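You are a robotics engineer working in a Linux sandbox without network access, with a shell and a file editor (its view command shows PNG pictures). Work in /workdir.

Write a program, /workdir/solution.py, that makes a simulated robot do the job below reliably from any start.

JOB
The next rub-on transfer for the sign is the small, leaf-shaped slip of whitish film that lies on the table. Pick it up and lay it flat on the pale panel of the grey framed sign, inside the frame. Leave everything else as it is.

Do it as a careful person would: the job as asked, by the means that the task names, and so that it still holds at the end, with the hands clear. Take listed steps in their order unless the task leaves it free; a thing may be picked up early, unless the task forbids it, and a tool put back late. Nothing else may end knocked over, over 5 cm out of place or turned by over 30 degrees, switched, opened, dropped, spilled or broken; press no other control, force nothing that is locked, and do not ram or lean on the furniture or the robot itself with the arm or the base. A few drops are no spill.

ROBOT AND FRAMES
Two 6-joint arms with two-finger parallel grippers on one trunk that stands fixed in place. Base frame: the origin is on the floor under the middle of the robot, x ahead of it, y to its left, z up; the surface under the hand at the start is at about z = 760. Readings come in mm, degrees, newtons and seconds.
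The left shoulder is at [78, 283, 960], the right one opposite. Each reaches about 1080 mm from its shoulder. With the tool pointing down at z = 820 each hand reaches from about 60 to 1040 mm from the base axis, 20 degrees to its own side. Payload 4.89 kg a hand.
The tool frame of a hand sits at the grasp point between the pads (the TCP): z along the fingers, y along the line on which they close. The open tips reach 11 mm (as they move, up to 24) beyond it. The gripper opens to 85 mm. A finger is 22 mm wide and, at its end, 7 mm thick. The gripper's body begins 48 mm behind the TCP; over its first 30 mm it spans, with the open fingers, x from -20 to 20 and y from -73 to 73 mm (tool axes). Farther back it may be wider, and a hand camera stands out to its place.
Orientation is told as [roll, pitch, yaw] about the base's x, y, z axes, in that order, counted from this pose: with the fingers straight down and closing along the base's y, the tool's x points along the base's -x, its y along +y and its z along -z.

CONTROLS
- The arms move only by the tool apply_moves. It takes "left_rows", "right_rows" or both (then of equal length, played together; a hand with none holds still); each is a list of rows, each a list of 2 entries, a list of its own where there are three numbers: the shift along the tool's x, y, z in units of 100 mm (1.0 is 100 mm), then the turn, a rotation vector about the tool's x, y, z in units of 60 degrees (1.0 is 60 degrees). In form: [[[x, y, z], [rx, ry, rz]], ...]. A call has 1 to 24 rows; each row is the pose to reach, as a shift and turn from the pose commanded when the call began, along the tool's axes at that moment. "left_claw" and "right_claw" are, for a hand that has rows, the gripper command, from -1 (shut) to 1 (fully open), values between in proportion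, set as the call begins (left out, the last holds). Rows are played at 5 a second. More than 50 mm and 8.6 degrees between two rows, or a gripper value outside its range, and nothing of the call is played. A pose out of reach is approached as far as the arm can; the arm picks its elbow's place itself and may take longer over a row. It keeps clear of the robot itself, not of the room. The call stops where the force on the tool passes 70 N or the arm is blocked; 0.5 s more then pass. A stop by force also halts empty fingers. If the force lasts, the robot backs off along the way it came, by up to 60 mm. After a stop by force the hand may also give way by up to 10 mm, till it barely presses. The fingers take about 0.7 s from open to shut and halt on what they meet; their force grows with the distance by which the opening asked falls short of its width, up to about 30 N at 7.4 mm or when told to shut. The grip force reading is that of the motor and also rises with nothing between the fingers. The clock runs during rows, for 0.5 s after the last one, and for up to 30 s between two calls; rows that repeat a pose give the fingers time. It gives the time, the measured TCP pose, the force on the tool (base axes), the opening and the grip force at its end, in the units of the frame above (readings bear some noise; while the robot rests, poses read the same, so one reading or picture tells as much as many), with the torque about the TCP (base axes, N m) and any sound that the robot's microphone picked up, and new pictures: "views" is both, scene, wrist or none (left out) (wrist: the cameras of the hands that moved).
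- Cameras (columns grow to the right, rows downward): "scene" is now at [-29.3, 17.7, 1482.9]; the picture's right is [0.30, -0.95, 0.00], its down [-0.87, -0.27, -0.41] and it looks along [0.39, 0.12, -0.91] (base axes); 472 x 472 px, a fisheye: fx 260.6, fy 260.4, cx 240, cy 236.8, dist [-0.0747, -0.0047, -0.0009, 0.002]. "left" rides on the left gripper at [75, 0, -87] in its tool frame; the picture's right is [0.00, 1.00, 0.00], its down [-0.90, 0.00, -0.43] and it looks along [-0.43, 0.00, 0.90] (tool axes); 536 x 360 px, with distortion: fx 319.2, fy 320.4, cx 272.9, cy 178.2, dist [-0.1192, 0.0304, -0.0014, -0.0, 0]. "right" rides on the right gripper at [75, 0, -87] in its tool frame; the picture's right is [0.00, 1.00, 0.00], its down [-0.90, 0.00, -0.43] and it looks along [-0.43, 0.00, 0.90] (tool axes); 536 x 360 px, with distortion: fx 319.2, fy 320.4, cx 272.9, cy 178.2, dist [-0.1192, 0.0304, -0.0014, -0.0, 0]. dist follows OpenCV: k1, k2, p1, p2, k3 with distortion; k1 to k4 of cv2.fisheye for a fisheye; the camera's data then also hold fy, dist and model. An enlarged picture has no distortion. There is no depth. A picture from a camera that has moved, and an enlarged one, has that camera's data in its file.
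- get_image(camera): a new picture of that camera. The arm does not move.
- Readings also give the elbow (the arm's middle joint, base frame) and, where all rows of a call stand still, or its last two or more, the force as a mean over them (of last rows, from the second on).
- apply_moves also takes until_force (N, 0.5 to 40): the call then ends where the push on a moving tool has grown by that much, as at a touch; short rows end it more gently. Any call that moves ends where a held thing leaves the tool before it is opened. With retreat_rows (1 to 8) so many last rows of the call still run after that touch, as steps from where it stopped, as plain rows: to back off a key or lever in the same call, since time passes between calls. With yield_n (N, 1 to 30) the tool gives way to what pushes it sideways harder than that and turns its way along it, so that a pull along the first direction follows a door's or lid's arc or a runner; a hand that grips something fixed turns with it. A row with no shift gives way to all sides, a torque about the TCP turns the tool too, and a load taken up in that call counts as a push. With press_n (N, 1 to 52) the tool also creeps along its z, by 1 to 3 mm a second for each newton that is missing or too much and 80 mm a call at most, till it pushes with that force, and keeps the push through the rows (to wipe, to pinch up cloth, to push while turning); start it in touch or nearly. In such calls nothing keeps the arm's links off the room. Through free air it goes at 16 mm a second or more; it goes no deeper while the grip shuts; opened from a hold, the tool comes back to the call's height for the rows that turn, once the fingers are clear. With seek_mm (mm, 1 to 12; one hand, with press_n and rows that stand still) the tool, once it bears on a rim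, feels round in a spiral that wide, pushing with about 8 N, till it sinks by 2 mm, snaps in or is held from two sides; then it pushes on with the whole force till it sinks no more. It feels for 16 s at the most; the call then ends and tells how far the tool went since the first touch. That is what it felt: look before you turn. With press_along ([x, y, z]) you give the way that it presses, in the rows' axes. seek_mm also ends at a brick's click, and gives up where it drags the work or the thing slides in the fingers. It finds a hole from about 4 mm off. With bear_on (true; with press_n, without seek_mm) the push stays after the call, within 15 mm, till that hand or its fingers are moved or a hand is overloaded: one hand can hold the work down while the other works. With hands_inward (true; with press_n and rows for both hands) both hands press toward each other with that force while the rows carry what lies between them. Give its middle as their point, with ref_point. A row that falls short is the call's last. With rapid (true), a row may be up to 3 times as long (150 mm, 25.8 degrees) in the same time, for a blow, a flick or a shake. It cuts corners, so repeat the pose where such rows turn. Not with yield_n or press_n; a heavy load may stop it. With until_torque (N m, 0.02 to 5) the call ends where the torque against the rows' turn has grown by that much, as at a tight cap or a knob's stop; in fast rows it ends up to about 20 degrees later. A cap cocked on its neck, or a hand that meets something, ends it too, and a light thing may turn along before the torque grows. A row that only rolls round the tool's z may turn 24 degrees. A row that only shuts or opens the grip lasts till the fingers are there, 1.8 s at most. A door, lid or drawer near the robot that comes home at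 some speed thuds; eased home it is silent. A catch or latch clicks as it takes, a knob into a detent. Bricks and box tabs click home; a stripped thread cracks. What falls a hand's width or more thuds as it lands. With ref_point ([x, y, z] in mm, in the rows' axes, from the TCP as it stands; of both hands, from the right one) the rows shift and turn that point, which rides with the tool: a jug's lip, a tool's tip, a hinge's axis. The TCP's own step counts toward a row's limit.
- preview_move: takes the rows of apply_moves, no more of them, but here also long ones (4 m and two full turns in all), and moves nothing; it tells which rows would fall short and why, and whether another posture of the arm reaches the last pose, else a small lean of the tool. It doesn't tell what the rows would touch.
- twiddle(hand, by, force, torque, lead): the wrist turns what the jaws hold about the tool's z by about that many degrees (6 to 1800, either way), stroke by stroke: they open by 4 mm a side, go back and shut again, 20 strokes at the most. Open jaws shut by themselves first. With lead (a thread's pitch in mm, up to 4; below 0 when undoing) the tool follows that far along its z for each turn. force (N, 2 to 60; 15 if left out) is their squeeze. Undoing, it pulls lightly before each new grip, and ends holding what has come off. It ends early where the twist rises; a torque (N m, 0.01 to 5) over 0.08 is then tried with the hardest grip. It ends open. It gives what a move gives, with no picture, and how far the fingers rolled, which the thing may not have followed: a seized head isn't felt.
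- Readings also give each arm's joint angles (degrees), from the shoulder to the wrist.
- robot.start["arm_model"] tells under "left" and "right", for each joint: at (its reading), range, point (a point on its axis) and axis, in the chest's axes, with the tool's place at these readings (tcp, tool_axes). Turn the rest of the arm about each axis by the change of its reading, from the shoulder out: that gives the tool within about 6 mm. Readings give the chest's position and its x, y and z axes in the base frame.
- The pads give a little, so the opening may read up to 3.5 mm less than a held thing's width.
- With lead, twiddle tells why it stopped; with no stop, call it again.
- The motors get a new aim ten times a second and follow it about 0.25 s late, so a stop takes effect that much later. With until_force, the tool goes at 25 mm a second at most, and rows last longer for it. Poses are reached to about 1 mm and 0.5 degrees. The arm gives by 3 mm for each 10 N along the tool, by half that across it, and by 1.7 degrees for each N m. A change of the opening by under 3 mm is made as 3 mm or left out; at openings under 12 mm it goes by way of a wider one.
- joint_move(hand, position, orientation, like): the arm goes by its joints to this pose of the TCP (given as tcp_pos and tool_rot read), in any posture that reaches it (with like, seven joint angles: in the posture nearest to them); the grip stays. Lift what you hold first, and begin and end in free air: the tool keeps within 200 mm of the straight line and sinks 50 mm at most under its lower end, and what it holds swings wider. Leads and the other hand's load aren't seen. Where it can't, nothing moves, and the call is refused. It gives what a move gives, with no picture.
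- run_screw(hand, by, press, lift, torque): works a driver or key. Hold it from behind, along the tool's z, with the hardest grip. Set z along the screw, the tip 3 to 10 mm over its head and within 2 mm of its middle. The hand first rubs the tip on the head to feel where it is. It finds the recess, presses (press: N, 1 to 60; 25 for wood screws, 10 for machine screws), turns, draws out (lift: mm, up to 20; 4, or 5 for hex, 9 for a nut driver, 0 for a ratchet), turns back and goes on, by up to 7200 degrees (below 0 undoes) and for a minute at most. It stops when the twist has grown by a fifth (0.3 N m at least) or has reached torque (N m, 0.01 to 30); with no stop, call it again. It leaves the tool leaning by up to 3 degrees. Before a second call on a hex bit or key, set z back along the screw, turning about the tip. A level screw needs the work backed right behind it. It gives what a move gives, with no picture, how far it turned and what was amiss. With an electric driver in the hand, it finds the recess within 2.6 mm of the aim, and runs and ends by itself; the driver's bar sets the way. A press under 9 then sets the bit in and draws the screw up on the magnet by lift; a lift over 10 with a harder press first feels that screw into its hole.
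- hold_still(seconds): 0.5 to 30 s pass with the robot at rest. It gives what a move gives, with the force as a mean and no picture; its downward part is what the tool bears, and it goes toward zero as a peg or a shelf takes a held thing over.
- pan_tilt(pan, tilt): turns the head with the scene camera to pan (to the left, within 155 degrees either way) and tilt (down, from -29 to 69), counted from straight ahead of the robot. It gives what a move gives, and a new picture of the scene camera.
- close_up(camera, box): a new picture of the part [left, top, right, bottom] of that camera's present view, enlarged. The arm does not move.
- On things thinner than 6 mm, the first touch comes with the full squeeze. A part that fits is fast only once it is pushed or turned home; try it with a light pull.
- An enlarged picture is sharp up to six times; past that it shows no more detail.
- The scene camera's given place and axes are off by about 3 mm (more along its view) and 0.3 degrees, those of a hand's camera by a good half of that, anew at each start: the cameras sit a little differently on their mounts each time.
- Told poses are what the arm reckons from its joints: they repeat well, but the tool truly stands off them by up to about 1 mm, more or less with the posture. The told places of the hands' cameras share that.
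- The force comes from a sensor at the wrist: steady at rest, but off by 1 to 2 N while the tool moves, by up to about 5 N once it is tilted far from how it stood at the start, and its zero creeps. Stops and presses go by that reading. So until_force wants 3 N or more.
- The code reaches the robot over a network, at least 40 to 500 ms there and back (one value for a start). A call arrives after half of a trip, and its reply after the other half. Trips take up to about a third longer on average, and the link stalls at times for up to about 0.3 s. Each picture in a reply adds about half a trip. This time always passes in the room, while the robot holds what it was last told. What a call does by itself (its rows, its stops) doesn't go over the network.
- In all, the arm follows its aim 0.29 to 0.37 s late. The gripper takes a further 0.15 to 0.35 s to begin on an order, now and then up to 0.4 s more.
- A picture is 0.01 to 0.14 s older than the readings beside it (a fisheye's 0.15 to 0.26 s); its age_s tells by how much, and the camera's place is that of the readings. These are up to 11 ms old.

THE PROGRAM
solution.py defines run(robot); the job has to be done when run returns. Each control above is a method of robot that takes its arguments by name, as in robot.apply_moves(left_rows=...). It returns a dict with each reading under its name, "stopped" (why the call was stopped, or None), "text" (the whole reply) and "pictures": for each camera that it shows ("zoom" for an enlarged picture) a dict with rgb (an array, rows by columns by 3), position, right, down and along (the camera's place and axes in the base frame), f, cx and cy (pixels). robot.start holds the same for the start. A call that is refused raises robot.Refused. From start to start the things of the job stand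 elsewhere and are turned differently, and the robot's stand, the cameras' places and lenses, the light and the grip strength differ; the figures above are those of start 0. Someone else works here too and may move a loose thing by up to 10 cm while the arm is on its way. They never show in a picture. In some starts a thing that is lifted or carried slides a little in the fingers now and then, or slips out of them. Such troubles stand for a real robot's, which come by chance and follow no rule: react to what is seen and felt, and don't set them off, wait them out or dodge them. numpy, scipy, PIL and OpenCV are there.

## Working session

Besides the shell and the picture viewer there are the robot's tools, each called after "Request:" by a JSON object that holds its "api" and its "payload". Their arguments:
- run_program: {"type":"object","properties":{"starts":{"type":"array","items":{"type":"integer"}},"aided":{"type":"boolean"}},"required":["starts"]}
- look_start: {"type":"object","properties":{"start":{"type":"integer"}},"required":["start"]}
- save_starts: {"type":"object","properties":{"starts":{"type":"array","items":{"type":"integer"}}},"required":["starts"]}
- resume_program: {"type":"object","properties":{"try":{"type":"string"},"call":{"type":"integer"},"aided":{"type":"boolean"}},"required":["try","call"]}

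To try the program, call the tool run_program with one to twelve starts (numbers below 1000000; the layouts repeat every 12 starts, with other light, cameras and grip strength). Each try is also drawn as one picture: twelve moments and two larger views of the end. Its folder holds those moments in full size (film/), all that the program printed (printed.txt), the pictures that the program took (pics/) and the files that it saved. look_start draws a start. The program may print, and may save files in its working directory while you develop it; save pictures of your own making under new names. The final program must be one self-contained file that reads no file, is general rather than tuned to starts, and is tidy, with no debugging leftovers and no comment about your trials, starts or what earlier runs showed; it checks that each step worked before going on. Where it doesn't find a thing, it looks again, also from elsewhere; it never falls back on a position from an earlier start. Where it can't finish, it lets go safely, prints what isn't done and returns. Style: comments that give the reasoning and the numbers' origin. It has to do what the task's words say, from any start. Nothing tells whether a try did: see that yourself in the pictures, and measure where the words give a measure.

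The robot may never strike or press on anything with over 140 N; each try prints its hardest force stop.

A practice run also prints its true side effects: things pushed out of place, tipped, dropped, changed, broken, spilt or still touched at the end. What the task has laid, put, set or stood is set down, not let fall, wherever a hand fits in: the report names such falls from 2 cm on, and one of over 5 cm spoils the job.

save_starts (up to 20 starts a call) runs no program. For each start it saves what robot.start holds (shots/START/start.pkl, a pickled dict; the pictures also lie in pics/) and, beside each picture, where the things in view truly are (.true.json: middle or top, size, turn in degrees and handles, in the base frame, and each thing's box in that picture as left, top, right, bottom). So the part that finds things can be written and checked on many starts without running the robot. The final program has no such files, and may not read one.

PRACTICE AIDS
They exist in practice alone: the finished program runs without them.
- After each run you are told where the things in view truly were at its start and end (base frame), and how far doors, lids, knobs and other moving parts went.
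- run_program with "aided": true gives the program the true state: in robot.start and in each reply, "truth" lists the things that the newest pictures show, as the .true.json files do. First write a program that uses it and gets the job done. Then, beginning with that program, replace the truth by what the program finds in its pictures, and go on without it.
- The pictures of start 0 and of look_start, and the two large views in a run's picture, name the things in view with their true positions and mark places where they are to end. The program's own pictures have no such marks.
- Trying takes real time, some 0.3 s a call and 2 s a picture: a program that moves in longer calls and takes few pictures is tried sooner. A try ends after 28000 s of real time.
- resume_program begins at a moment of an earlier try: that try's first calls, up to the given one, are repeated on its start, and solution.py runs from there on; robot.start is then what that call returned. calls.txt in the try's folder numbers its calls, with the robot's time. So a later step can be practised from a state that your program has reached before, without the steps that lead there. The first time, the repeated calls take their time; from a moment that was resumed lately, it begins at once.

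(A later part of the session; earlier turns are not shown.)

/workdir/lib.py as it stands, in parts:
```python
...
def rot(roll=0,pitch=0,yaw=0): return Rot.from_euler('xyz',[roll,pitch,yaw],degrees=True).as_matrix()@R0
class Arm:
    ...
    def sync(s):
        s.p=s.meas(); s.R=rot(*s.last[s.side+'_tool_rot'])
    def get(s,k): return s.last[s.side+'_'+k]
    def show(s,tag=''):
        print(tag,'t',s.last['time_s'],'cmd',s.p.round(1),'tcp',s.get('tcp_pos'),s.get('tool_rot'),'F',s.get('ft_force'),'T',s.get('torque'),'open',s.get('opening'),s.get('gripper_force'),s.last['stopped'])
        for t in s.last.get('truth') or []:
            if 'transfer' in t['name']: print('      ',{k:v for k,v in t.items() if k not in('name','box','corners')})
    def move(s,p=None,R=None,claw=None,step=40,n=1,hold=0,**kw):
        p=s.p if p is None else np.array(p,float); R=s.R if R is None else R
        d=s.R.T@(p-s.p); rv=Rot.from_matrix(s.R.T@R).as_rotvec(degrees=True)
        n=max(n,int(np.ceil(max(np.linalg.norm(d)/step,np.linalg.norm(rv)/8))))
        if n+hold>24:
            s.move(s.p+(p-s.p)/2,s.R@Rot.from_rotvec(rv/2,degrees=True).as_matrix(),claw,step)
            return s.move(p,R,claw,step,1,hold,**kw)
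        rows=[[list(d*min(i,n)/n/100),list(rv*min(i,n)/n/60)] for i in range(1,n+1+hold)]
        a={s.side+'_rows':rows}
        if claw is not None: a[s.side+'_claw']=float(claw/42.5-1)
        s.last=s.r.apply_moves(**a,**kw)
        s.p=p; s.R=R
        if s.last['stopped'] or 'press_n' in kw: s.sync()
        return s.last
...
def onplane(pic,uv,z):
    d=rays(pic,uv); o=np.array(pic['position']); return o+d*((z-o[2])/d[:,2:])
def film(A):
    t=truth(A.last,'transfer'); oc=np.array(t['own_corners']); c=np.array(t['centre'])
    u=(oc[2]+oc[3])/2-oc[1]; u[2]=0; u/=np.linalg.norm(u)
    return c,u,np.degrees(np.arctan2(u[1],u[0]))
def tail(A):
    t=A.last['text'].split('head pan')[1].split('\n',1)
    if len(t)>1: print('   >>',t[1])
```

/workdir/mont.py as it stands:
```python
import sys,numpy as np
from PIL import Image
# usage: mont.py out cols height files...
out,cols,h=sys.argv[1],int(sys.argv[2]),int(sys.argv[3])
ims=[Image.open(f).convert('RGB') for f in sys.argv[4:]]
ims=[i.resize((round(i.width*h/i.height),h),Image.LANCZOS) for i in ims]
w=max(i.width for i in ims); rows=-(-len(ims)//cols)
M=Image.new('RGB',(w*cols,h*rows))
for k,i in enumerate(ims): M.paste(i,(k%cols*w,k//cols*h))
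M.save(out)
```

View /workdir/pics/m.png

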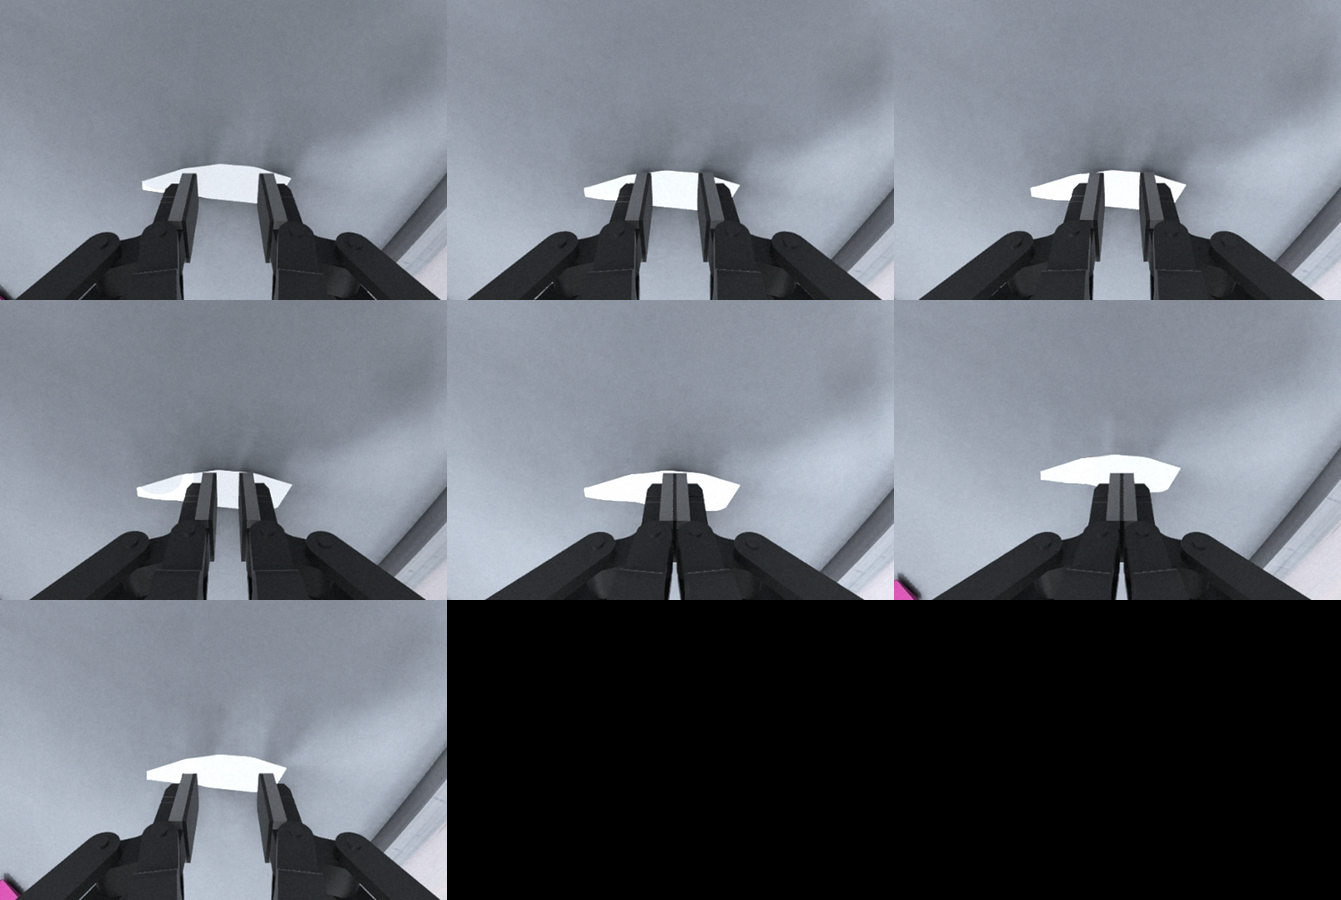

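```bash
cd /workdir; python3 - <<'E'
s=open('lib.py').read()
s=s.replace("print('      ',{k:v for k,v in t.items() if k not in('name','box','corners')})","print('      ',np.array(t['centre'],int),np.array(t['own_corners'],int).tolist(),t['top_z'],t['lies_open'],{k:v for k,v in t.items() if k not in('name','box','corners','centre','own_corners','top_z','lies_open')})")
s=s.replace("s.get('gripper_force'),s.last['stopped'])","s.get('gripper_force'),(s.last['stopped'] or '')[:75])").replace("'T',s.get('torque'),","")
open('lib.py','w').write(s)
E
cat > e5.py <<'E'
def run(robot):
    A=Arm(robot,'right')
    # sweep into the edge
    c,u,yaw=film(A); v=np.array([-u[1],u[0],0])
    q=c+u*8+v*30
    A.move(q+[0,0,32],rot(yaw=yaw),claw=0,hold=3)
    A.move(q+[0,0,15],n=15,until_force=3)
    A.move(A.p-v*50,n=16,press_n=5); A.show('sweep')
    A.move(A.p+[0,0,40],views='wrist'); A.sync()
    for roll,pitch,d in ((0,-25,[-20,0,0]),(0,-25,[20,0,0]),(25,0,[0,20,0]),(25,0,[0,-20,0])):
        c,u,yaw=film(A)
        R=rot(roll,pitch,yaw)
        cs=np.array([[a,b,24.5] for a in (-11,11) for b in (-7,7)])@R.T
        low=cs[cs[:,2]<cs[:,2].min()+.1].mean(0)
        q=c+u*8-low
        A.move(q+[0,0,8],R,hold=2)
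        A.move(q+[0,0,-8],n=15,until_force=3); print(q); A.show('touch')
        A.move(A.p+d,n=10,press_n=6); A.show(f'drag {roll} {pitch}')
        A.move(A.p+[0,0,40],views='wrist'); A.sync()
    for dy,o,F in ((-90,40,15),(0,12,10),(0,40,8)):
        c,u,yaw=film(A)
        q=c+u*5+[0,1,0]
        A.move(q+[0,0,32],rot(yaw=yaw+dy),claw=o,hold=3)
        A.move(q+[0,0,15],n=15,until_force=3)
        A.move(hold=8,press_n=F); A.show('press')
        A.move(hold=8,press_n=F,claw=0); A.show(f'close {o}'); tail(A)
        A.move(A.p+[0,0,20],views='wrist'); A.show('up'); tail(A); A.sync()
E
cat lib.py e5.py > solution.py
cat > last.sh <<'E'
d=$(ls -d runs/*/ | tail -1); echo $d; cat $d/printed.txt | head -${1:-100}; python3 mont.py pics/m.png ${2:-3} ${3:-300} $(ls $d/pics/*.png | grep -v 000_)
E
```

```text
(no output)
```

Request:
{"api": "run_program", "payload": {"starts": [0], "aided": true}}

```text
start 0: the program ran to its end; ended at 97 s after 35 calls; force stops 0; side effects: transfer sprig is still touched; picture: runs/008_start0/film.png
truly, at the start (base frame, mm): olive sprig transfer middle [800.0, -100.0, 760.0], its own corners [[800.0, -87.0, 760.0], [764.0, -116.0, 760.0], [833.0, -102.0, 760.0], [838.0, -83.0, 760.0]], 100% lying open; sign panel top [1019.0, -75.0, 767.0], turned -94.0 degrees; burnisher middle [675.0, -303.0, 765.0], turned -90.0 degrees; bare wood plaque middle [910.0, 370.0, 766.0], turned -87.0 degrees; old wood plaque middle [900.0, 565.0, 766.0], turned -94.0 degrees; white backing board middle [933.0, 168.0, 761.0], turned -77.0 degrees; paint brush middle [1015.0, 370.0, 767.0], turned 88.0 degrees; hot glue gun middle [920.0, -505.0, 775.0], turned -90.0 degrees; silicone glue mat middle [925.0, -520.0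, 761.0], turned -88.0 degrees; printout middle [1001.0, 204.0, 763.0], its own corners [[941.0, 279.0, 763.0], [944.0, 127.0, 763.0], [1060.0, 129.0, 763.0], [1057.0, 281.0, 761.0]], 100% lying open
truly, at the end (base frame, mm): olive sprig transfer middle [808.0, -132.0, 780.0], its own corners [[811.0, -131.0, 776.0], [774.0, -144.0, 773.0], [840.0, -131.0, 777.0], [844.0, -116.0, 781.0]], 54% lying open; sign panel top [1019.0, -75.0, 767.0], turned -94.0 degrees; framed sign middle [1019.0, -75.0, 767.0], turned -94.0 degrees; burnisher middle [675.0, -303.0, 765.0], turned -90.0 degrees; white backing board middle [933.0, 168.0, 761.0], turned -77.0 degrees; metal word middle [1158.0, -179.0, 761.0], turned -114.0 degrees; bare wood plaque middle [910.0, 370.0, 766.0], turned -87.0 degrees; printout middle [1001.0, 204.0, 763.0], its own corners [[941.0, 279.0, 763.0], [944.0, 127.0, 763.0], [1060.0, 129.0, 763.0], [1057.0, 281.0, 761.0]], 100% lying open; old wood plaque middle [900.0, 565.0, 766.0], turned -94.0 degrees; paint brush middle [1015.0, 370.0, 767.0], turned 88.0 degrees
 -145, 760], [843, -136, 760], [848, -118, 760]] 760.0 1.0 {}
press t 55.0 cmd [ 814.5 -130.2  783.1] tcp [814.5, -130.2, 783.1] [-0.1, 0.0, -75.8] F [-3.6, -1.4, 15.4] open 41.2 4.2 
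       [ 809 -133  760] [[810, -121, 760], [772, -145, 760], [843, -136, 760], [848, -118, 760]] 760.0 1.0 {}
close 40 t 62.4 cmd [ 814.6 -130.   784.7] tcp [814.6, -130.0, 784.7] [0.5, 0.2, -75.8] F [-2.2, -0.4, 16.4] open 2.1 4.7 
       [ 809 -133  760] [[810, -121, 760], [773, -145, 760], [843, -136, 760], [848, -118, 760]] 760.0 1.0 {}
up t 63.5 cmd [ 814.4 -130.3  795.7] tcp [814.4, -130.3, 795.7] [0.2, 0.2, -75.8] F [0.4, -0.3, -0.3] open 0.4 0.1 stopped in row 1 (right hand): the held thing left the tool; the commanded 
       [ 809 -133  760] [[810, -121, 760], [773, -145, 760], [843, -136, 760], [848, -118, 760]] 760.0 1.0 {}
   >> stopped in row 1 (right hand): the held thing left the tool; the commanded pose is now the measured one
press t 72.5 cmd [ 813.7 -130.4  785. ] tcp [813.7, -130.4, 785.0] [0.0, 0.0, 13.9] F [-2.2, -0.6, 9.6] open 12.4 0.0 
       [ 809 -133  760] [[810, -121, 760], [773, -145, 760], [843, -136, 760], [848, -118, 760]] 760.0 1.0 {}
close 12 t 79.9 cmd [ 814.  -130.3  784.9] tcp [814.0, -130.3, 784.9] [-0.1, -0.3, 13.9] F [0.2, 0.1, 9.5] open 0.8 3.2 
       [ 809 -133  760] [[810, -121, 760], [773, -145, 760], [843, -136, 760], [848, -118, 760]] 760.0 1.0 {}
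up t 80.9 cmd [ 813.7 -130.5  799.1] tcp [813.7, -130.5, 799.1] [-0.1, -0.1, 13.9] F [0.1, 0.1, -0.8] open 0.0 0.1 stopped in row 1 (right hand): the held thing left the tool; the commanded 
       [ 809 -133  760] [[810, -121, 760], [773, -145, 760], [843, -136, 760], [848, -118, 760]] 760.0 1.0 {}
   >> stopped in row 1 (right hand): the held thing left the tool; the commanded pose is now the measured one
press t 88.0 cmd [ 813.8 -130.5  782.4] tcp [813.8, -130.5, 782.4] [-0.1, -0.1, 13.9] F [-2.3, -0.9, 7.8] open 39.9 0.8 
       [ 809 -133  760] [[810, -121, 760], [773, -145, 760], [843, -136, 760], [848, -118, 760]] 760.0 1.0 {}
close 40 t 95.5 cmd [ 814.2 -130.9  784. ] tcp [814.2, -130.9, 784.0] [-0.1, -0.2, 13.9] F [-2.4, -1.2, 9.5] open 1.7 2.9 
       [ 809 -131  764] [[812, -131, 760], [773, -144, 760], [840, -130, 762], [844, -116, 766]] 771.0 0.54 {}
up t 96.5 cmd [ 814.2 -130.9  804. ] tcp [813.8, -131.1, 799.7] [0.0, 0.0, 13.9] F [0.2, -0.1, -0.5] open 1.7 3.9 
       [ 808 -132  780] [[811, -131, 776], [774, -144, 773], [839, -131, 777], [844, -116, 781]] 787.0 0.53 {}
```

```bash
cd /workdir; bash last.sh 24
```

```text
runs/008_start0/
sweep t 9.7 cmd [ 813.1 -114.2  783.8] tcp [813.1, -114.2, 783.8] [0.2, -0.1, 18.0] F [-2.3, 5.3, 4.9] open 0.0 22.4 
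       [ 809 -132  760] [[810, -120, 760], [772, -144, 760], [843, -136, 760], [848, -118, 760]] 760.0 1.0 {}
[ 816.39085485 -131.16502914  786.85334166]
touch t 15.7 cmd [ 816.  -131.1  787.2] tcp [816.0, -131.1, 787.2] [0.3, -24.7, 14.3] F [-0.3, -0.7, 1.4] open 0.0 22.9 stopped in row 10 (right hand): the force on the tool changed by as much as
       [ 809 -133  760] [[810, -121, 760], [773, -145, 760], [843, -136, 760], [848, -118, 760]] 760.0 1.0 {}
drag 0 -25 t 18.6 cmd [ 803.4 -130.8  786.6] tcp [803.4, -130.8, 786.6] [-0.2, -25.9, 14.4] F [10.4, -1.5, 11.7] open 0.0 22.5 
       [ 809 -133  760] [[810, -121, 760], [772, -145, 760], [843, -136, 760], [848, -118, 760]] 760.0 1.0 {}
[ 816.39085485 -131.16502914  786.85334166]
touch t 24.1 cmd [ 816.7 -131.6  787.3] tcp [816.7, -131.6, 787.3] [0.1, -24.8, 13.8] F [0.0, -0.7, 2.1] open 0.0 22.6 stopped in row 12 (right hand): the force on the tool changed by as much as
       [ 809 -133  760] [[810, -121, 760], [773, -145, 760], [843, -136, 760], [848, -118, 760]] 760.0 1.0 {}
drag 0 -25 t 26.9 cmd [ 836.  -131.3  786.9] tcp [836.0, -131.3, 786.9] [0.2, -24.8, 13.8] F [-2.6, -0.5, 3.8] open 0.0 23.1 
       [ 809 -133  760] [[810, -121, 760], [773, -145, 760], [843, -136, 760], [848, -118, 760]] 760.0 1.0 {}
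[ 817.73052908 -134.96415505  785.16286861]
touch t 33.3 cmd [ 817.3 -134.6  784.2] tcp [817.3, -134.6, 784.2] [24.7, -0.4, 13.9] F [0.8, 1.0, 1.3] open 0.0 22.6 stopped in row 11 (right hand): the force on the tool changed by as much as
       [ 809 -133  760] [[810, -121, 760], [773, -145, 760], [843, -136, 760], [848, -118, 760]] 760.0 1.0 {}
drag 25 0 t 36.1 cmd [ 817.4 -114.2  783.5] tcp [817.4, -114.2, 783.5] [24.6, -0.4, 13.9] F [1.3, -1.2, 3.8] open 0.0 22.6 
       [ 809 -133  760] [[810, -121, 760], [773, -145, 760], [843, -136, 760], [848, -118, 760]] 760.0 1.0 {}
[ 817.73052908 -134.96415505  785.16286861]
touch t 41.5 cmd [ 817.5 -134.5  784.2] tcp [817.5, -134.5, 784.2] [25.1, 0.1, 13.9] F [0.5, 0.8, 1.5] open 0.0 22.7 stopped in row 11 (right hand): the force on the tool changed by as much as
       [ 809 -133  760] [[810, -121, 760], [773, -145, 760], [843, -136, 760], [848, -118, 760]] 760.0 1.0 {}
drag 25 0 t 44.4 cmd [ 817.4 -148.9  783.4] tcp [817.4, -148.9, 783.4] [25.7, -0.3, 13.9] F [-0.5, 6.5, 11.2] open 0.0 22.6 
       [ 809 -133  760] [[810, -121, 760], [772, -145, 760], [843, -136, 760], [848, -118, 760]] 760.0 1.0 {}
press t 55.0 cmd [ 814.5 -130.2  783.1] tcp [814.5, -130.2, 783.1] [-0.1, 0.0, -75.8] F [-3.6, -1.4, 15.4] open 41.2 4.2 
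       [ 809 -133  760] [[810, -121, 760], [772, -145, 760], [843, -136, 760], [848, -118, 760]] 760.0 1.0 {}
```

View /workdir/pics/m.png

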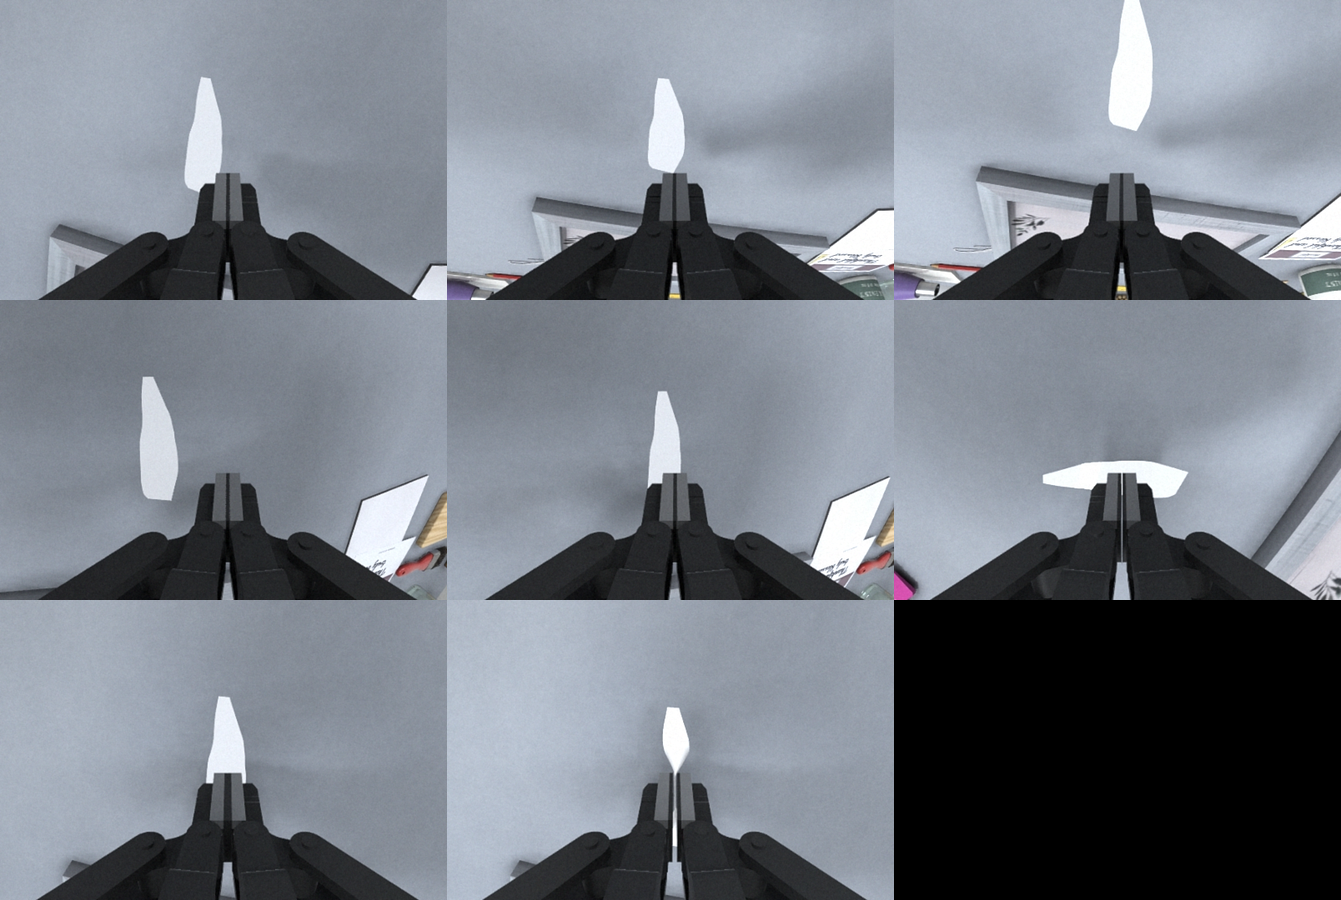

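```bash
cd /workdir; python3 - <<'E'
from lib import *
import json
def load(f):
    p={k:(np.array(v) if isinstance(v,list) else v) for k,v in json.load(open(f+'.json')).items()}; p['rgb']=np.array(Image.open(f+'.png').convert('RGB')); return p
p=load('runs/004_start0/pics/005_zoom')
g=cv2.GaussianBlur(p['rgb'][...,0],(0,0),1); m=(g>185).astype(np.uint8)
c=max(cv2.findContours(m,0,1)[0],key=cv2.contourArea); c=cv2.approxPolyDP(c,1,True)
P=onplane(p,c,760)[:,:2]; M=cv2.moments(P.astype(np.float32)); cen=np.array([M['m10'],M['m01']])/M['m00']
th=.5*np.arctan2(2*M['mu11'],M['mu20']-M['mu02']); print(cen,np.degrees(th),M['m00'])
print(((P-cen)@np.array([[np.cos(th),-np.sin(th)],[np.sin(th),np.cos(th)]])).round(1).tolist())
E
cat >> lib.py <<'E'
def path(A,poses,**kw):
    rows=[[list(A.R.T@(np.array(p)-A.p)/100),list(Rot.from_matrix(A.R.T@R).as_rotvec(degrees=True)/60)] for p,R in poses]
    A.last=A.r.apply_moves(**{A.side+'_rows':rows},**kw); A.p=np.array(poses[-1][0]); A.R=poses[-1][1]
def lean(head,dip,flip=1):
    h,a=np.radians([head,dip]); z=np.array([np.cos(h)*np.cos(a),np.sin(h)*np.cos(a),-np.sin(a)])
    x=flip*np.array([-np.sin(h),np.cos(h),0]); return np.column_stack([x,np.cross(z,x),z])
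E
sed -i "s/if s.last\['stopped'\] or 'press_n' in kw: s.sync()/if s.last['stopped']: s.sync()/" lib.py
cat > e6.py <<'E'
def run(robot):
    A=Arm(robot,'right')
    c,u,yaw=film(A); yaw=18
    q=np.array([806,-98,760.])
    A.move(q+[0,0,32],rot(yaw=yaw),claw=28,hold=3); A.sync()
    A.move(q+[0,0,15],rot(yaw=yaw),n=15,until_force=3,views='wrist'); A.show('touch')
    A.move(hold=3,press_n=4)
    A.move(R=rot(yaw=90),n=16,press_n=4,views='wrist'); A.show('turn')
    A.move(A.p+[-110,0,0],n=20,press_n=4,views='wrist'); A.show('slide')
    A.move(A.p+[-110,0,0],n=20,press_n=4,views='wrist'); A.show('slide')
    r=A.p[0]-554; piv=A.p+[0,r,0]
    path(A,[(piv-r*np.array([np.cos(t),np.sin(t),0]),rot(yaw=np.degrees(t))) for t in np.radians(np.linspace(90,0,21)[1:])],press_n=4,views='wrist'); A.show('arc')
    A.move(A.p+[0,0,40],views='wrist'); A.show('up'); A.sync()
    for head in (0,20):
      for dip in (20,30,40):
        for flip in (1,-1):
          R=lean(head,dip,flip); p=np.array([460,-100,775.])
          r=robot.preview_move(right_rows=[[list(A.R.T@(p-A.p)/100),list(Rot.from_matrix(A.R.T@R).as_rotvec(degrees=True)/60)]])
          print(head,dip,flip,r)
E
cat lib.py e6.py > solution.py
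```

```text
[806.18497404 -99.18680041] 15.886819235137773 1324.590917059686
[[-43.3, -4.8], [-43.0, -5.7], [-36.3, -6.5], [-18.0, -7.1], [-6.6, -9.5], [18.0, -11.6], [26.4, -11.2], [30.9, -8.7], [36.0, 5.0], [23.2, 9.2], [14.7, 11.2], [-2.4, 12.0], [-20.9, 8.3], [-42.5, -0.1], [-43.2, -0.7]]
```

Request:
{"api": "run_program", "payload": {"starts": [0], "aided": true}}

```text
start 0: the program ran to its end; ended at 30 s after 20 calls; force stops 0; side effects: none; picture: runs/009_start0/film.png
truly, at the start (base frame, mm): olive sprig transfer middle [800.0, -100.0, 760.0], its own corners [[800.0, -87.0, 760.0], [764.0, -116.0, 760.0], [833.0, -102.0, 760.0], [838.0, -83.0, 760.0]], 100% lying open; sign panel top [1019.0, -75.0, 767.0], turned -94.0 degrees; burnisher middle [675.0, -303.0, 765.0], turned -90.0 degrees; bare wood plaque middle [910.0, 370.0, 766.0], turned -87.0 degrees; old wood plaque middle [900.0, 565.0, 766.0], turned -94.0 degrees; white backing board middle [933.0, 168.0, 761.0], turned -77.0 degrees; paint brush middle [1015.0, 370.0, 767.0], turned 88.0 degrees; hot glue gun middle [920.0, -505.0, 775.0], turned -90.0 degrees; silicone glue mat middle [925.0, -520.0, 761.0], turned -88.0 degrees; printout middle [1001.0, 204.0, 763.0], its own corners [[941.0, 279.0, 763.0], [944.0, 127.0, 763.0], [1060.0, 129.0, 763.0], [1057.0, 281.0, 761.0]], 100% lying open
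truly, at the end (base frame, mm): burnisher middle [675.0, -303.0, 765.0], turned -90.0 degrees; bare wood plaque middle [910.0, 370.0, 766.0], turned -87.0 degrees; old wood plaque middle [900.0, 565.0, 766.0], turned -94.0 degrees; white backing board middle [933.0, 168.0, 761.0], turned -77.0 degrees; paint brush middle [1015.0, 370.0, 767.0], turned 88.0 degrees; printout middle [1001.0, 204.0, 763.0], its own corners [[941.0, 279.0, 763.0], [944.0, 127.0, 763.0], [1060.0, 129.0, 763.0], [1057.0, 281.0, 761.0]], 100% lying open
.0, 766.0], 'size': [150.0, 100.0, 12.0], 'yaw': -87.0, 'tilt': 0, 'foot_top_z': [760.0, 772.0]}, {'name': 'old wood plaque', 'centre': [900.0, 565.0, 766.0], 'size': [150.0, 100.0, 12.0], 'yaw': -94.0, 'tilt': 0, 'foot_top_z': [760.0, 772.0]}, {'name': 'white backing board', 'centre': [933.0, 168.0, 761.0], 'size': [127.0, 178.0, 3.0], 'yaw': -77.0, 'tilt': 0, 'foot_top_z': [760.0, 763.0]}, {'name': 'paint brush', 'centre': [1015.0, 370.0, 767.0], 'size': [176.0, 41.0, 13.0], 'yaw': 88.0, 'tilt': 0, 'foot_top_z': [760.0, 773.0], 'handles': [[1013.0, 318.0, 766.0]]}, {'name': 'printout', 'centre': [1001.0, 204.0, 763.0], 'corners': [[1060.0, 129.0, 763.0], [1057.0, 281.0, 761.0], [941.0, 279.0, 763.0], [944.0, 127.0, 763.0]], 'top_z': 763.0, 'own_corners': [[941.0, 279.0, 763.0], [944.0, 127.0, 763.0], [1060.0, 129.0, 763.0], [1057.0, 281.0, 761.0]], 'lies_open': 1.0}], 'pictures': {}}
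20 40 -1 {'stopped': None, 'text': 'every row is in reach', 'every row is in reach': '', 'truth': [{'name': 'olive sprig transfer', 'centre': [802.0, -103.0, 760.0], 'corners': [[834.0, -85.0, 760.0], [828.0, -70.0, 760.0], [774.0, -129.0, 760.0], [777.0, -133.0, 760.0]], 'top_z': 760.0, 'own_corners': [[796.0, -91.0, 760.0], [777.0, -133.0, 760.0], [832.0, -89.0, 760.0], [828.0, -70.0, 760.0]], 'lies_open': 1.0}, {'name': 'sign panel', 'top': [1019.0, -75.0, 767.0], 'size': [257.0, 147.0], 'yaw': -94.0}, {'name': 'burnisher', 'centre': [675.0, -303.0, 765.0], 'size': [120.0, 21.0, 10.0], 'yaw': -90.0, 'tilt': 0, 'foot_top_z': [760.0, 770.0]}, {'name': 'bare wood plaque', 'centre': [910.0, 370.0, 766.0], 'size': [150.0, 100.0, 12.0], 'yaw': -87.0, 'tilt': 0, 'foot_top_z': [760.0, 772.0]}, {'name': 'old wood plaque', 'centre': [900.0, 565.0, 766.0], 'size': [150.0, 100.0, 12.0], 'yaw': -94.0, 'tilt': 0, 'foot_top_z': [760.0, 772.0]}, {'name': 'white backing board', 'centre': [933.0, 168.0, 761.0], 'size': [127.0, 178.0, 3.0], 'yaw': -77.0, 'tilt': 0, 'foot_top_z': [760.0, 763.0]}, {'name': 'paint brush', 'centre': [1015.0, 370.0, 767.0], 'size': [176.0, 41.0, 13.0], 'yaw': 88.0, 'tilt': 0, 'foot_top_z': [760.0, 773.0], 'handles': [[1013.0, 318.0, 766.0]]}, {'name': 'printout', 'centre': [1001.0, 204.0, 763.0], 'corners': [[1060.0, 129.0, 763.0], [1057.0, 281.0, 761.0], [941.0, 279.0, 763.0], [944.0, 127.0, 763.0]], 'top_z': 763.0, 'own_corners': [[941.0, 279.0, 763.0], [944.0, 127.0, 763.0], [1060.0, 129.0, 763.0], [1057.0, 281.0, 761.0]], 'lies_open': 1.0}], 'pictures': {}}
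```

```bash
cd /workdir; bash last.sh 19
```

```text
runs/009_start0/
touch t 5.8 cmd [805.9 -97.7 783.6] tcp [805.9, -97.7, 783.6] [0.1, -0.1, 18.0] F [0.3, -0.1, 1.3] open 28.3 0.1 stopped in row 10 (right hand): the force on the tool changed by as much as
       [ 800 -100  760] [[800, -87, 760], [764, -116, 760], [833, -102, 760], [838, -83, 760]] 760.0 1.0 {}
turn t 11.6 cmd [805.9 -97.7 783.6] tcp [806.2, -97.8, 784.4] [-0.3, 0.0, 89.9] F [-0.5, 0.9, 4.0] open 28.8 1.0 
       [ 802 -103  760] [[796, -91, 760], [777, -133, 760], [832, -89, 760], [828, -70, 760]] 760.0 1.0 {}
slide t 16.4 cmd [695.9 -97.7 783.6] tcp [696.2, -97.5, 783.8] [-0.4, 0.1, 89.9] F [1.6, -0.4, 3.3] open 28.3 0.1 
       [ 802 -103  760] [[796, -91, 760], [777, -133, 760], [832, -89, 760], [828, -70, 760]] 760.0 1.0 {}
slide t 21.3 cmd [585.9 -97.7 783.6] tcp [586.6, -98.2, 783.7] [-0.3, 0.0, 89.9] F [2.4, 0.5, 3.4] open 28.3 0.0 
       [ 802 -103  760] [[796, -91, 760], [777, -133, 760], [832, -89, 760], [828, -70, 760]] 760.0 1.0 {}
arc t 26.2 cmd [554.  -65.8 783.6] tcp [553.6, -66.0, 783.8] [0.0, 0.0, -0.3] F [-0.8, -1.7, 3.4] open 28.3 0.0 
       [ 802 -103  760] [[796, -91, 760], [777, -133, 760], [832, -89, 760], [828, -70, 760]] 760.0 1.0 {}
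up t 27.3 cmd [554.  -65.8 823.6] tcp [553.6, -66.0, 822.4] [0.0, 0.0, -0.2] F [0.0, 0.2, -0.5] open 28.3 0.1 
       [ 802 -103  760] [[796, -91, 760], [777, -133, 760], [832, -89, 760], [828, -70, 760]] 760.0 1.0 {}
0 20 1 {'stopped': None, 'text': "right hand would fall short: row 1 (row 1: the arm would meet the robot's body; short by 12.0 mm and 11.0 degrees; no clear posture reaches the last pose from here; it does with the tool turned by [5.0, 0.0, 14.0] degrees about the base axes)", 'right hand would fall short': "row 1 (row 1: the arm would meet the robot's body; short by 12.0 mm and 11.0 degrees; no clear posture reaches the last pose from here; it does with the tool turned by [5.0, 0.0, 14.0] degrees about the base axes)", 'truth': [{'name': 'olive sprig transfer', 'centre': [802.0, -103.0, 760.0], 'corners': [[834.0, -85.0, 760.0], [828.0, -70.0, 760.0], [774.0, -129.0, 760.0], [777.0, -133.0, 760.0]], 'top_z': 760.0, 'own_corners': [[796.0, -91.0, 760.0], [777.0, -133.0, 760.0], [832.0, -89.0, 760.0], [828.0, -70.0, 760.0]], 'lies_open': 1.0}, {'name': 'sign panel', 'top': [1019.0, -75.0, 767.0], 'size': [257.0, 147.0], 'yaw': -94.0}, {'name': 'burnisher', 'centre': [675.0, -303.0, 765.0], 'size': [120.0, 21.0, 10.0], 'yaw': -90.0, 'tilt': 0, 'foot_top_z': [760.0, 770.0]}, {'name': 'bare wood plaque', 'centre': [910.0, 370.0, 766.0], 'size': [150.0, 100.0, 12.0], 'yaw': -87.0, 'tilt': 0, 'foot_top_z': [760.0, 772.0]}, {'name': 'old wood plaque', 'centre': [900.0, 565.0, 766.0], 'size': [150.0, 100.0, 12.0], 'yaw': -94.0, 'tilt': 0, 'foot_top_z': [760.0, 772.0]}, {'name': 'white backing board', 'centre': [933.0, 168.0, 761.0], 'size': [127.0, 178.0, 3.0], 'yaw': -77.0, 'tilt': 0, 'foot_top_z': [760.0, 763.0]}, {'name': 'paint brush', 'centre': [1015.0, 370.0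, 767.0], 'size': [176.0, 41.0, 13.0], 'yaw': 88.0, 'tilt': 0, 'foot_top_z': [760.0, 773.0], 'handles': [[1013.0, 318.0, 766.0]]}, {'name': 'printout', 'centre': [1001.0, 204.0, 763.0], 'corners': [[1060.0, 129.0, 763.0], [1057.0, 281.0, 761.0], [941.0, 279.0, 763.0], [944.0, 127.0, 763.0]], 'top_z': 763.0, 'own_corners': [[941.0, 279.0, 763.0], [944.0, 127.0, 763.0], [1060.0, 129.0, 763.0], [1057.0, 281.0, 761.0]], 'lies_open': 1.0}], 'pictures': {}}
0 20 -1 {'stopped': None, 'text': "right hand would fall short: row 1 (row 1: the arm would meet the robot's body; short by 18.0 mm and 17.0 degrees; no clear posture reaches the last pose from here; it does with the tool turned by [5.0, 0.0, 14.0] degrees about the base axes)", 'right hand would fall short': "row 1 (row 1: the arm would meet the robot's body; short by 18.0 mm and 17.0 degrees; no clear posture reaches the last pose from here; it does with the tool turned by [5.0, 0.0, 14.0] degrees about the base axes)", 'truth': [{'name': 'olive sprig transfer', 'centre': [802.0, -103.0, 760.0], 'corners': [[834.0, -85.0, 760.0], [828.0, -70.0, 760.0], [774.0, -129.0, 760.0], [777.0, -133.0, 760.0]], 'top_z': 760.0, 'own_corners': [[796.0, -91.0, 760.0], [777.0, -133.0, 760.0], [832.0, -89.0, 760.0], [828.0, -70.0, 760.0]], 'lies_open': 1.0}, {'name': 'sign panel', 'top': [1019.0, -75.0, 767.0], 'size': [257.0, 147.0], 'yaw': -94.0}, {'name': 'burnisher', 'centre': [675.0, -303.0, 765.0], 'size': [120.0, 21.0, 10.0], 'yaw': -90.0, 'tilt': 0, 'foot_top_z': [760.0, 770.0]}, {'name': 'bare wood plaque', 'centre': [910.0, 370.0, 766.0], 'size': [150.0, 100.0, 12.0], 'yaw': -87.0, 'tilt': 0, 'foot_top_z': [760.0, 772.0]}, {'name': 'old wood plaque', 'centre': [900.0, 565.0, 766.0], 'size': [150.0, 100.0, 12.0], 'yaw': -94.0, 'tilt':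 0, 'foot_top_z': [760.0, 772.0]}, {'name': 'white backing board', 'centre': [933.0, 168.0, 761.0], 'size': [127.0, 178.0, 3.0], 'yaw': -77.0, 'tilt': 0, 'foot_top_z': [760.0, 763.0]}, {'name': 'paint brush', 'centre': [1015.0, 370.0, 767.0], 'size': [176.0, 41.0, 13.0], 'yaw': 88.0, 'tilt': 0, 'foot_top_z': [760.0, 773.0], 'handles': [[1013.0, 318.0, 766.0]]}, {'name': 'printout', 'centre': [1001.0, 204.0, 763.0], 'corners': [[1060.0, 129.0, 763.0], [1057.0, 281.0, 761.0], [941.0, 279.0, 763.0], [944.0, 127.0, 763.0]], 'top_z': 763.0, 'own_corners': [[941.0, 279.0, 763.0], [944.0, 127.0, 763.0], [1060.0, 129.0, 763.0], [1057.0, 281.0, 761.0]], 'lies_open': 1.0}], 'pictures': {}}
0 30 1 {'stopped': None, 'text': "right hand would fall short: row 1 (row 1: the arm would meet the robot's body; short by 7.0 mm and 7.0 degrees; no clear posture reaches the last pose from here; it does with the tool turned by [0.0, 15.0, 0.0] degrees about the base axes)", 'right hand would fall short': "row 1 (row 1: the arm would meet the robot's body; short by 7.0 mm and 7.0 degrees; no clear posture reaches the last pose from here; it does with the tool turned by [0.0, 15.0, 0.0] degrees about the base axes)", 'truth': [{'name': 'olive sprig transfer', 'centre': [802.0, -103.0, 760.0], 'corners': [[834.0, -85.0, 760.0], [828.0, -70.0, 760.0], [774.0, -129.0, 760.0], [777.0, -133.0, 760.0]], 'top_z': 760.0, 'own_corners': [[796.0, -91.0, 760.0], [777.0, -133.0, 760.0], [832.0, -89.0, 760.0], [828.0, -70.0, 760.0]], 'lies_open': 1.0}, {'name': 'sign panel', 'top': [1019.0, -75.0, 767.0], 'size': [257.0, 147.0], 'yaw': -94.0}, {'name': 'burnisher', 'centre': [675.0, -303.0, 765.0], 'size': [120.0, 21.0, 10.0], 'yaw': -90.0, 'tilt': 0, 'foot_top_z': [760.0, 770.0]}, {'name': 'bare wood plaque',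 'centre': [910.0, 370.0, 766.0], 'size': [150.0, 100.0, 12.0], 'yaw': -87.0, 'tilt': 0, 'foot_top_z': [760.0, 772.0]}, {'name': 'old wood plaque', 'centre': [900.0, 565.0, 766.0], 'size': [150.0, 100.0, 12.0], 'yaw': -94.0, 'tilt': 0, 'foot_top_z': [760.0, 772.0]}, {'name': 'white backing board', 'centre': [933.0, 168.0, 761.0], 'size': [127.0, 178.0, 3.0], 'yaw': -77.0, 'tilt': 0, 'foot_top_z': [760.0, 763.0]}, {'name': 'paint brush', 'centre': [1015.0, 370.0, 767.0], 'size': [176.0, 41.0, 13.0], 'yaw': 88.0, 'tilt': 0, 'foot_top_z': [760.0, 773.0], 'handles': [[1013.0, 318.0, 766.0]]}, {'name': 'printout', 'centre': [1001.0, 204.0, 763.0], 'corners': [[1060.0, 129.0, 763.0], [1057.0, 281.0, 761.0], [941.0, 279.0, 763.0], [944.0, 127.0, 763.0]], 'top_z': 763.0, 'own_corners': [[941.0, 279.0, 763.0], [944.0, 127.0, 763.0], [1060.0, 129.0, 763.0], [1057.0, 281.0, 761.0]], 'lies_open': 1.0}], 'pictures': {}}
0 30 -1 {'stopped': None, 'text': "right hand would fall short: row 1 (row 1: the arm would meet the robot's body; short by 7.0 mm and 7.0 degrees; no clear posture reaches the last pose from here; it does with the tool turned by [-5.0, 11.0, -9.0] degrees about the base axes)", 'right hand would fall short': "row 1 (row 1: the arm would meet the robot's body; short by 7.0 mm and 7.0 degrees; no clear posture reaches the last pose from here; it does with the tool turned by [-5.0, 11.0, -9.0] degrees about the base axes)", 'truth': [{'name': 'olive sprig transfer', 'centre': [802.0, -103.0, 760.0], 'corners': [[834.0, -85.0, 760.0], [828.0, -70.0, 760.0], [774.0, -129.0, 760.0], [777.0, -133.0, 760.0]], 'top_z': 760.0, 'own_corners': [[796.0, -91.0, 760.0], [777.0, -133.0, 760.0], [832.0, -89.0, 760.0], [828.0, -70.0, 760.0]], 'lies_open': 1.0}, {'name': 'sign panel',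 'top': [1019.0, -75.0, 767.0], 'size': [257.0, 147.0], 'yaw': -94.0}, {'name': 'burnisher', 'centre': [675.0, -303.0, 765.0], 'size': [120.0, 21.0, 10.0], 'yaw': -90.0, 'tilt': 0, 'foot_top_z': [760.0, 770.0]}, {'name': 'bare wood plaque', 'centre': [910.0, 370.0, 766.0], 'size': [150.0, 100.0, 12.0], 'yaw': -87.0, 'tilt': 0, 'foot_top_z': [760.0, 772.0]}, {'name': 'old wood plaque', 'centre': [900.0, 565.0, 766.0], 'size': [150.0, 100.0, 12.0], 'yaw': -94.0, 'tilt': 0, 'foot_top_z': [760.0, 772.0]}, {'name': 'white backing board', 'centre': [933.0, 168.0, 761.0], 'size': [127.0, 178.0, 3.0], 'yaw': -77.0, 'tilt': 0, 'foot_top_z': [760.0, 763.0]}, {'name': 'paint brush', 'centre': [1015.0, 370.0, 767.0], 'size': [176.0, 41.0, 13.0], 'yaw': 88.0, 'tilt': 0, 'foot_top_z': [760.0, 773.0], 'handles': [[1013.0, 318.0, 766.0]]}, {'name': 'printout', 'centre': [1001.0, 204.0, 763.0], 'corners': [[1060.0, 129.0, 763.0], [1057.0, 281.0, 761.0], [941.0, 279.0, 763.0], [944.0, 127.0, 763.0]], 'top_z': 763.0, 'own_corners': [[941.0, 279.0, 763.0], [944.0, 127.0, 763.0], [1060.0, 129.0, 763.0], [1057.0, 281.0, 761.0]], 'lies_open': 1.0}], 'pictures': {}}
0 40 1 {'stopped': None, 'text': 'every row is in reach', 'every row is in reach': '', 'truth': [{'name': 'olive sprig transfer', 'centre': [802.0, -103.0, 760.0], 'corners': [[834.0, -85.0, 760.0], [828.0, -70.0, 760.0], [774.0, -129.0, 760.0], [777.0, -133.0, 760.0]], 'top_z': 760.0, 'own_corners': [[796.0, -91.0, 760.0], [777.0, -133.0, 760.0], [832.0, -89.0, 760.0], [828.0, -70.0, 760.0]], 'lies_open': 1.0}, {'name': 'sign panel', 'top': [1019.0, -75.0, 767.0], 'size': [257.0, 147.0], 'yaw': -94.0}, {'name': 'burnisher', 'centre': [675.0, -303.0, 765.0], 'size': [120.0, 21.0, 10.0], 'yaw': -90.0, 'tilt': 0, 'foot_top_z': [760.0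, 770.0]}, {'name': 'bare wood plaque', 'centre': [910.0, 370.0, 766.0], 'size': [150.0, 100.0, 12.0], 'yaw': -87.0, 'tilt': 0, 'foot_top_z': [760.0, 772.0]}, {'name': 'old wood plaque', 'centre': [900.0, 565.0, 766.0], 'size': [150.0, 100.0, 12.0], 'yaw': -94.0, 'tilt': 0, 'foot_top_z': [760.0, 772.0]}, {'name': 'white backing board', 'centre': [933.0, 168.0, 761.0], 'size': [127.0, 178.0, 3.0], 'yaw': -77.0, 'tilt': 0, 'foot_top_z': [760.0, 763.0]}, {'name': 'paint brush', 'centre': [1015.0, 370.0, 767.0], 'size': [176.0, 41.0, 13.0], 'yaw': 88.0, 'tilt': 0, 'foot_top_z': [760.0, 773.0], 'handles': [[1013.0, 318.0, 766.0]]}, {'name': 'printout', 'centre': [1001.0, 204.0, 763.0], 'corners': [[1060.0, 129.0, 763.0], [1057.0, 281.0, 761.0], [941.0, 279.0, 763.0], [944.0, 127.0, 763.0]], 'top_z': 763.0, 'own_corners': [[941.0, 279.0, 763.0], [944.0, 127.0, 763.0], [1060.0, 129.0, 763.0], [1057.0, 281.0, 761.0]], 'lies_open': 1.0}], 'pictures': {}}
0 40 -1 {'stopped': None, 'text': 'every row is in reach', 'every row is in reach': '', 'truth': [{'name': 'olive sprig transfer', 'centre': [802.0, -103.0, 760.0], 'corners': [[834.0, -85.0, 760.0], [828.0, -70.0, 760.0], [774.0, -129.0, 760.0], [777.0, -133.0, 760.0]], 'top_z': 760.0, 'own_corners': [[796.0, -91.0, 760.0], [777.0, -133.0, 760.0], [832.0, -89.0, 760.0], [828.0, -70.0, 760.0]], 'lies_open': 1.0}, {'name': 'sign panel', 'top': [1019.0, -75.0, 767.0], 'size': [257.0, 147.0], 'yaw': -94.0}, {'name': 'burnisher', 'centre': [675.0, -303.0, 765.0], 'size': [120.0, 21.0, 10.0], 'yaw': -90.0, 'tilt': 0, 'foot_top_z': [760.0, 770.0]}, {'name': 'bare wood plaque', 'centre': [910.0, 370.0, 766.0], 'size': [150.0, 100.0, 12.0], 'yaw': -87.0, 'tilt': 0, 'foot_top_z': [760.0, 772.0]}, {'name': 'old wood plaque', 'centre': [900.0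, 565.0, 766.0], 'size': [150.0, 100.0, 12.0], 'yaw': -94.0, 'tilt': 0, 'foot_top_z': [760.0, 772.0]}, {'name': 'white backing board', 'centre': [933.0, 168.0, 761.0], 'size': [127.0, 178.0, 3.0], 'yaw': -77.0, 'tilt': 0, 'foot_top_z': [760.0, 763.0]}, {'name': 'paint brush', 'centre': [1015.0, 370.0, 767.0], 'size': [176.0, 41.0, 13.0], 'yaw': 88.0, 'tilt': 0, 'foot_top_z': [760.0, 773.0], 'handles': [[1013.0, 318.0, 766.0]]}, {'name': 'printout', 'centre': [1001.0, 204.0, 763.0], 'corners': [[1060.0, 129.0, 763.0], [1057.0, 281.0, 761.0], [941.0, 279.0, 763.0], [944.0, 127.0, 763.0]], 'top_z': 763.0, 'own_corners': [[941.0, 279.0, 763.0], [944.0, 127.0, 763.0], [1060.0, 129.0, 763.0], [1057.0, 281.0, 761.0]], 'lies_open': 1.0}], 'pictures': {}}
20 20 1 {'stopped': None, 'text': 'every row is in reach', 'every row is in reach': '', 'truth': [{'name': 'olive sprig transfer', 'centre': [802.0, -103.0, 760.0], 'corners': [[834.0, -85.0, 760.0], [828.0, -70.0, 760.0], [774.0, -129.0, 760.0], [777.0, -133.0, 760.0]], 'top_z': 760.0, 'own_corners': [[796.0, -91.0, 760.0], [777.0, -133.0, 760.0], [832.0, -89.0, 760.0], [828.0, -70.0, 760.0]], 'lies_open': 1.0}, {'name': 'sign panel', 'top': [1019.0, -75.0, 767.0], 'size': [257.0, 147.0], 'yaw': -94.0}, {'name': 'burnisher', 'centre': [675.0, -303.0, 765.0], 'size': [120.0, 21.0, 10.0], 'yaw': -90.0, 'tilt': 0, 'foot_top_z': [760.0, 770.0]}, {'name': 'bare wood plaque', 'centre': [910.0, 370.0, 766.0], 'size': [150.0, 100.0, 12.0], 'yaw': -87.0, 'tilt': 0, 'foot_top_z': [760.0, 772.0]}, {'name': 'old wood plaque', 'centre': [900.0, 565.0, 766.0], 'size': [150.0, 100.0, 12.0], 'yaw': -94.0, 'tilt': 0, 'foot_top_z': [760.0, 772.0]}, {'name': 'white backing board', 'centre': [933.0, 168.0, 761.0], 'size': [127.0, 178.0, 3.0], 'yaw':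 -77.0, 'tilt': 0, 'foot_top_z': [760.0, 763.0]}, {'name': 'paint brush', 'centre': [1015.0, 370.0, 767.0], 'size': [176.0, 41.0, 13.0], 'yaw': 88.0, 'tilt': 0, 'foot_top_z': [760.0, 773.0], 'handles': [[1013.0, 318.0, 766.0]]}, {'name': 'printout', 'centre': [1001.0, 204.0, 763.0], 'corners': [[1060.0, 129.0, 763.0], [1057.0, 281.0, 761.0], [941.0, 279.0, 763.0], [944.0, 127.0, 763.0]], 'top_z': 763.0, 'own_corners': [[941.0, 279.0, 763.0], [944.0, 127.0, 763.0], [1060.0, 129.0, 763.0], [1057.0, 281.0, 761.0]], 'lies_open': 1.0}], 'pictures': {}}
```

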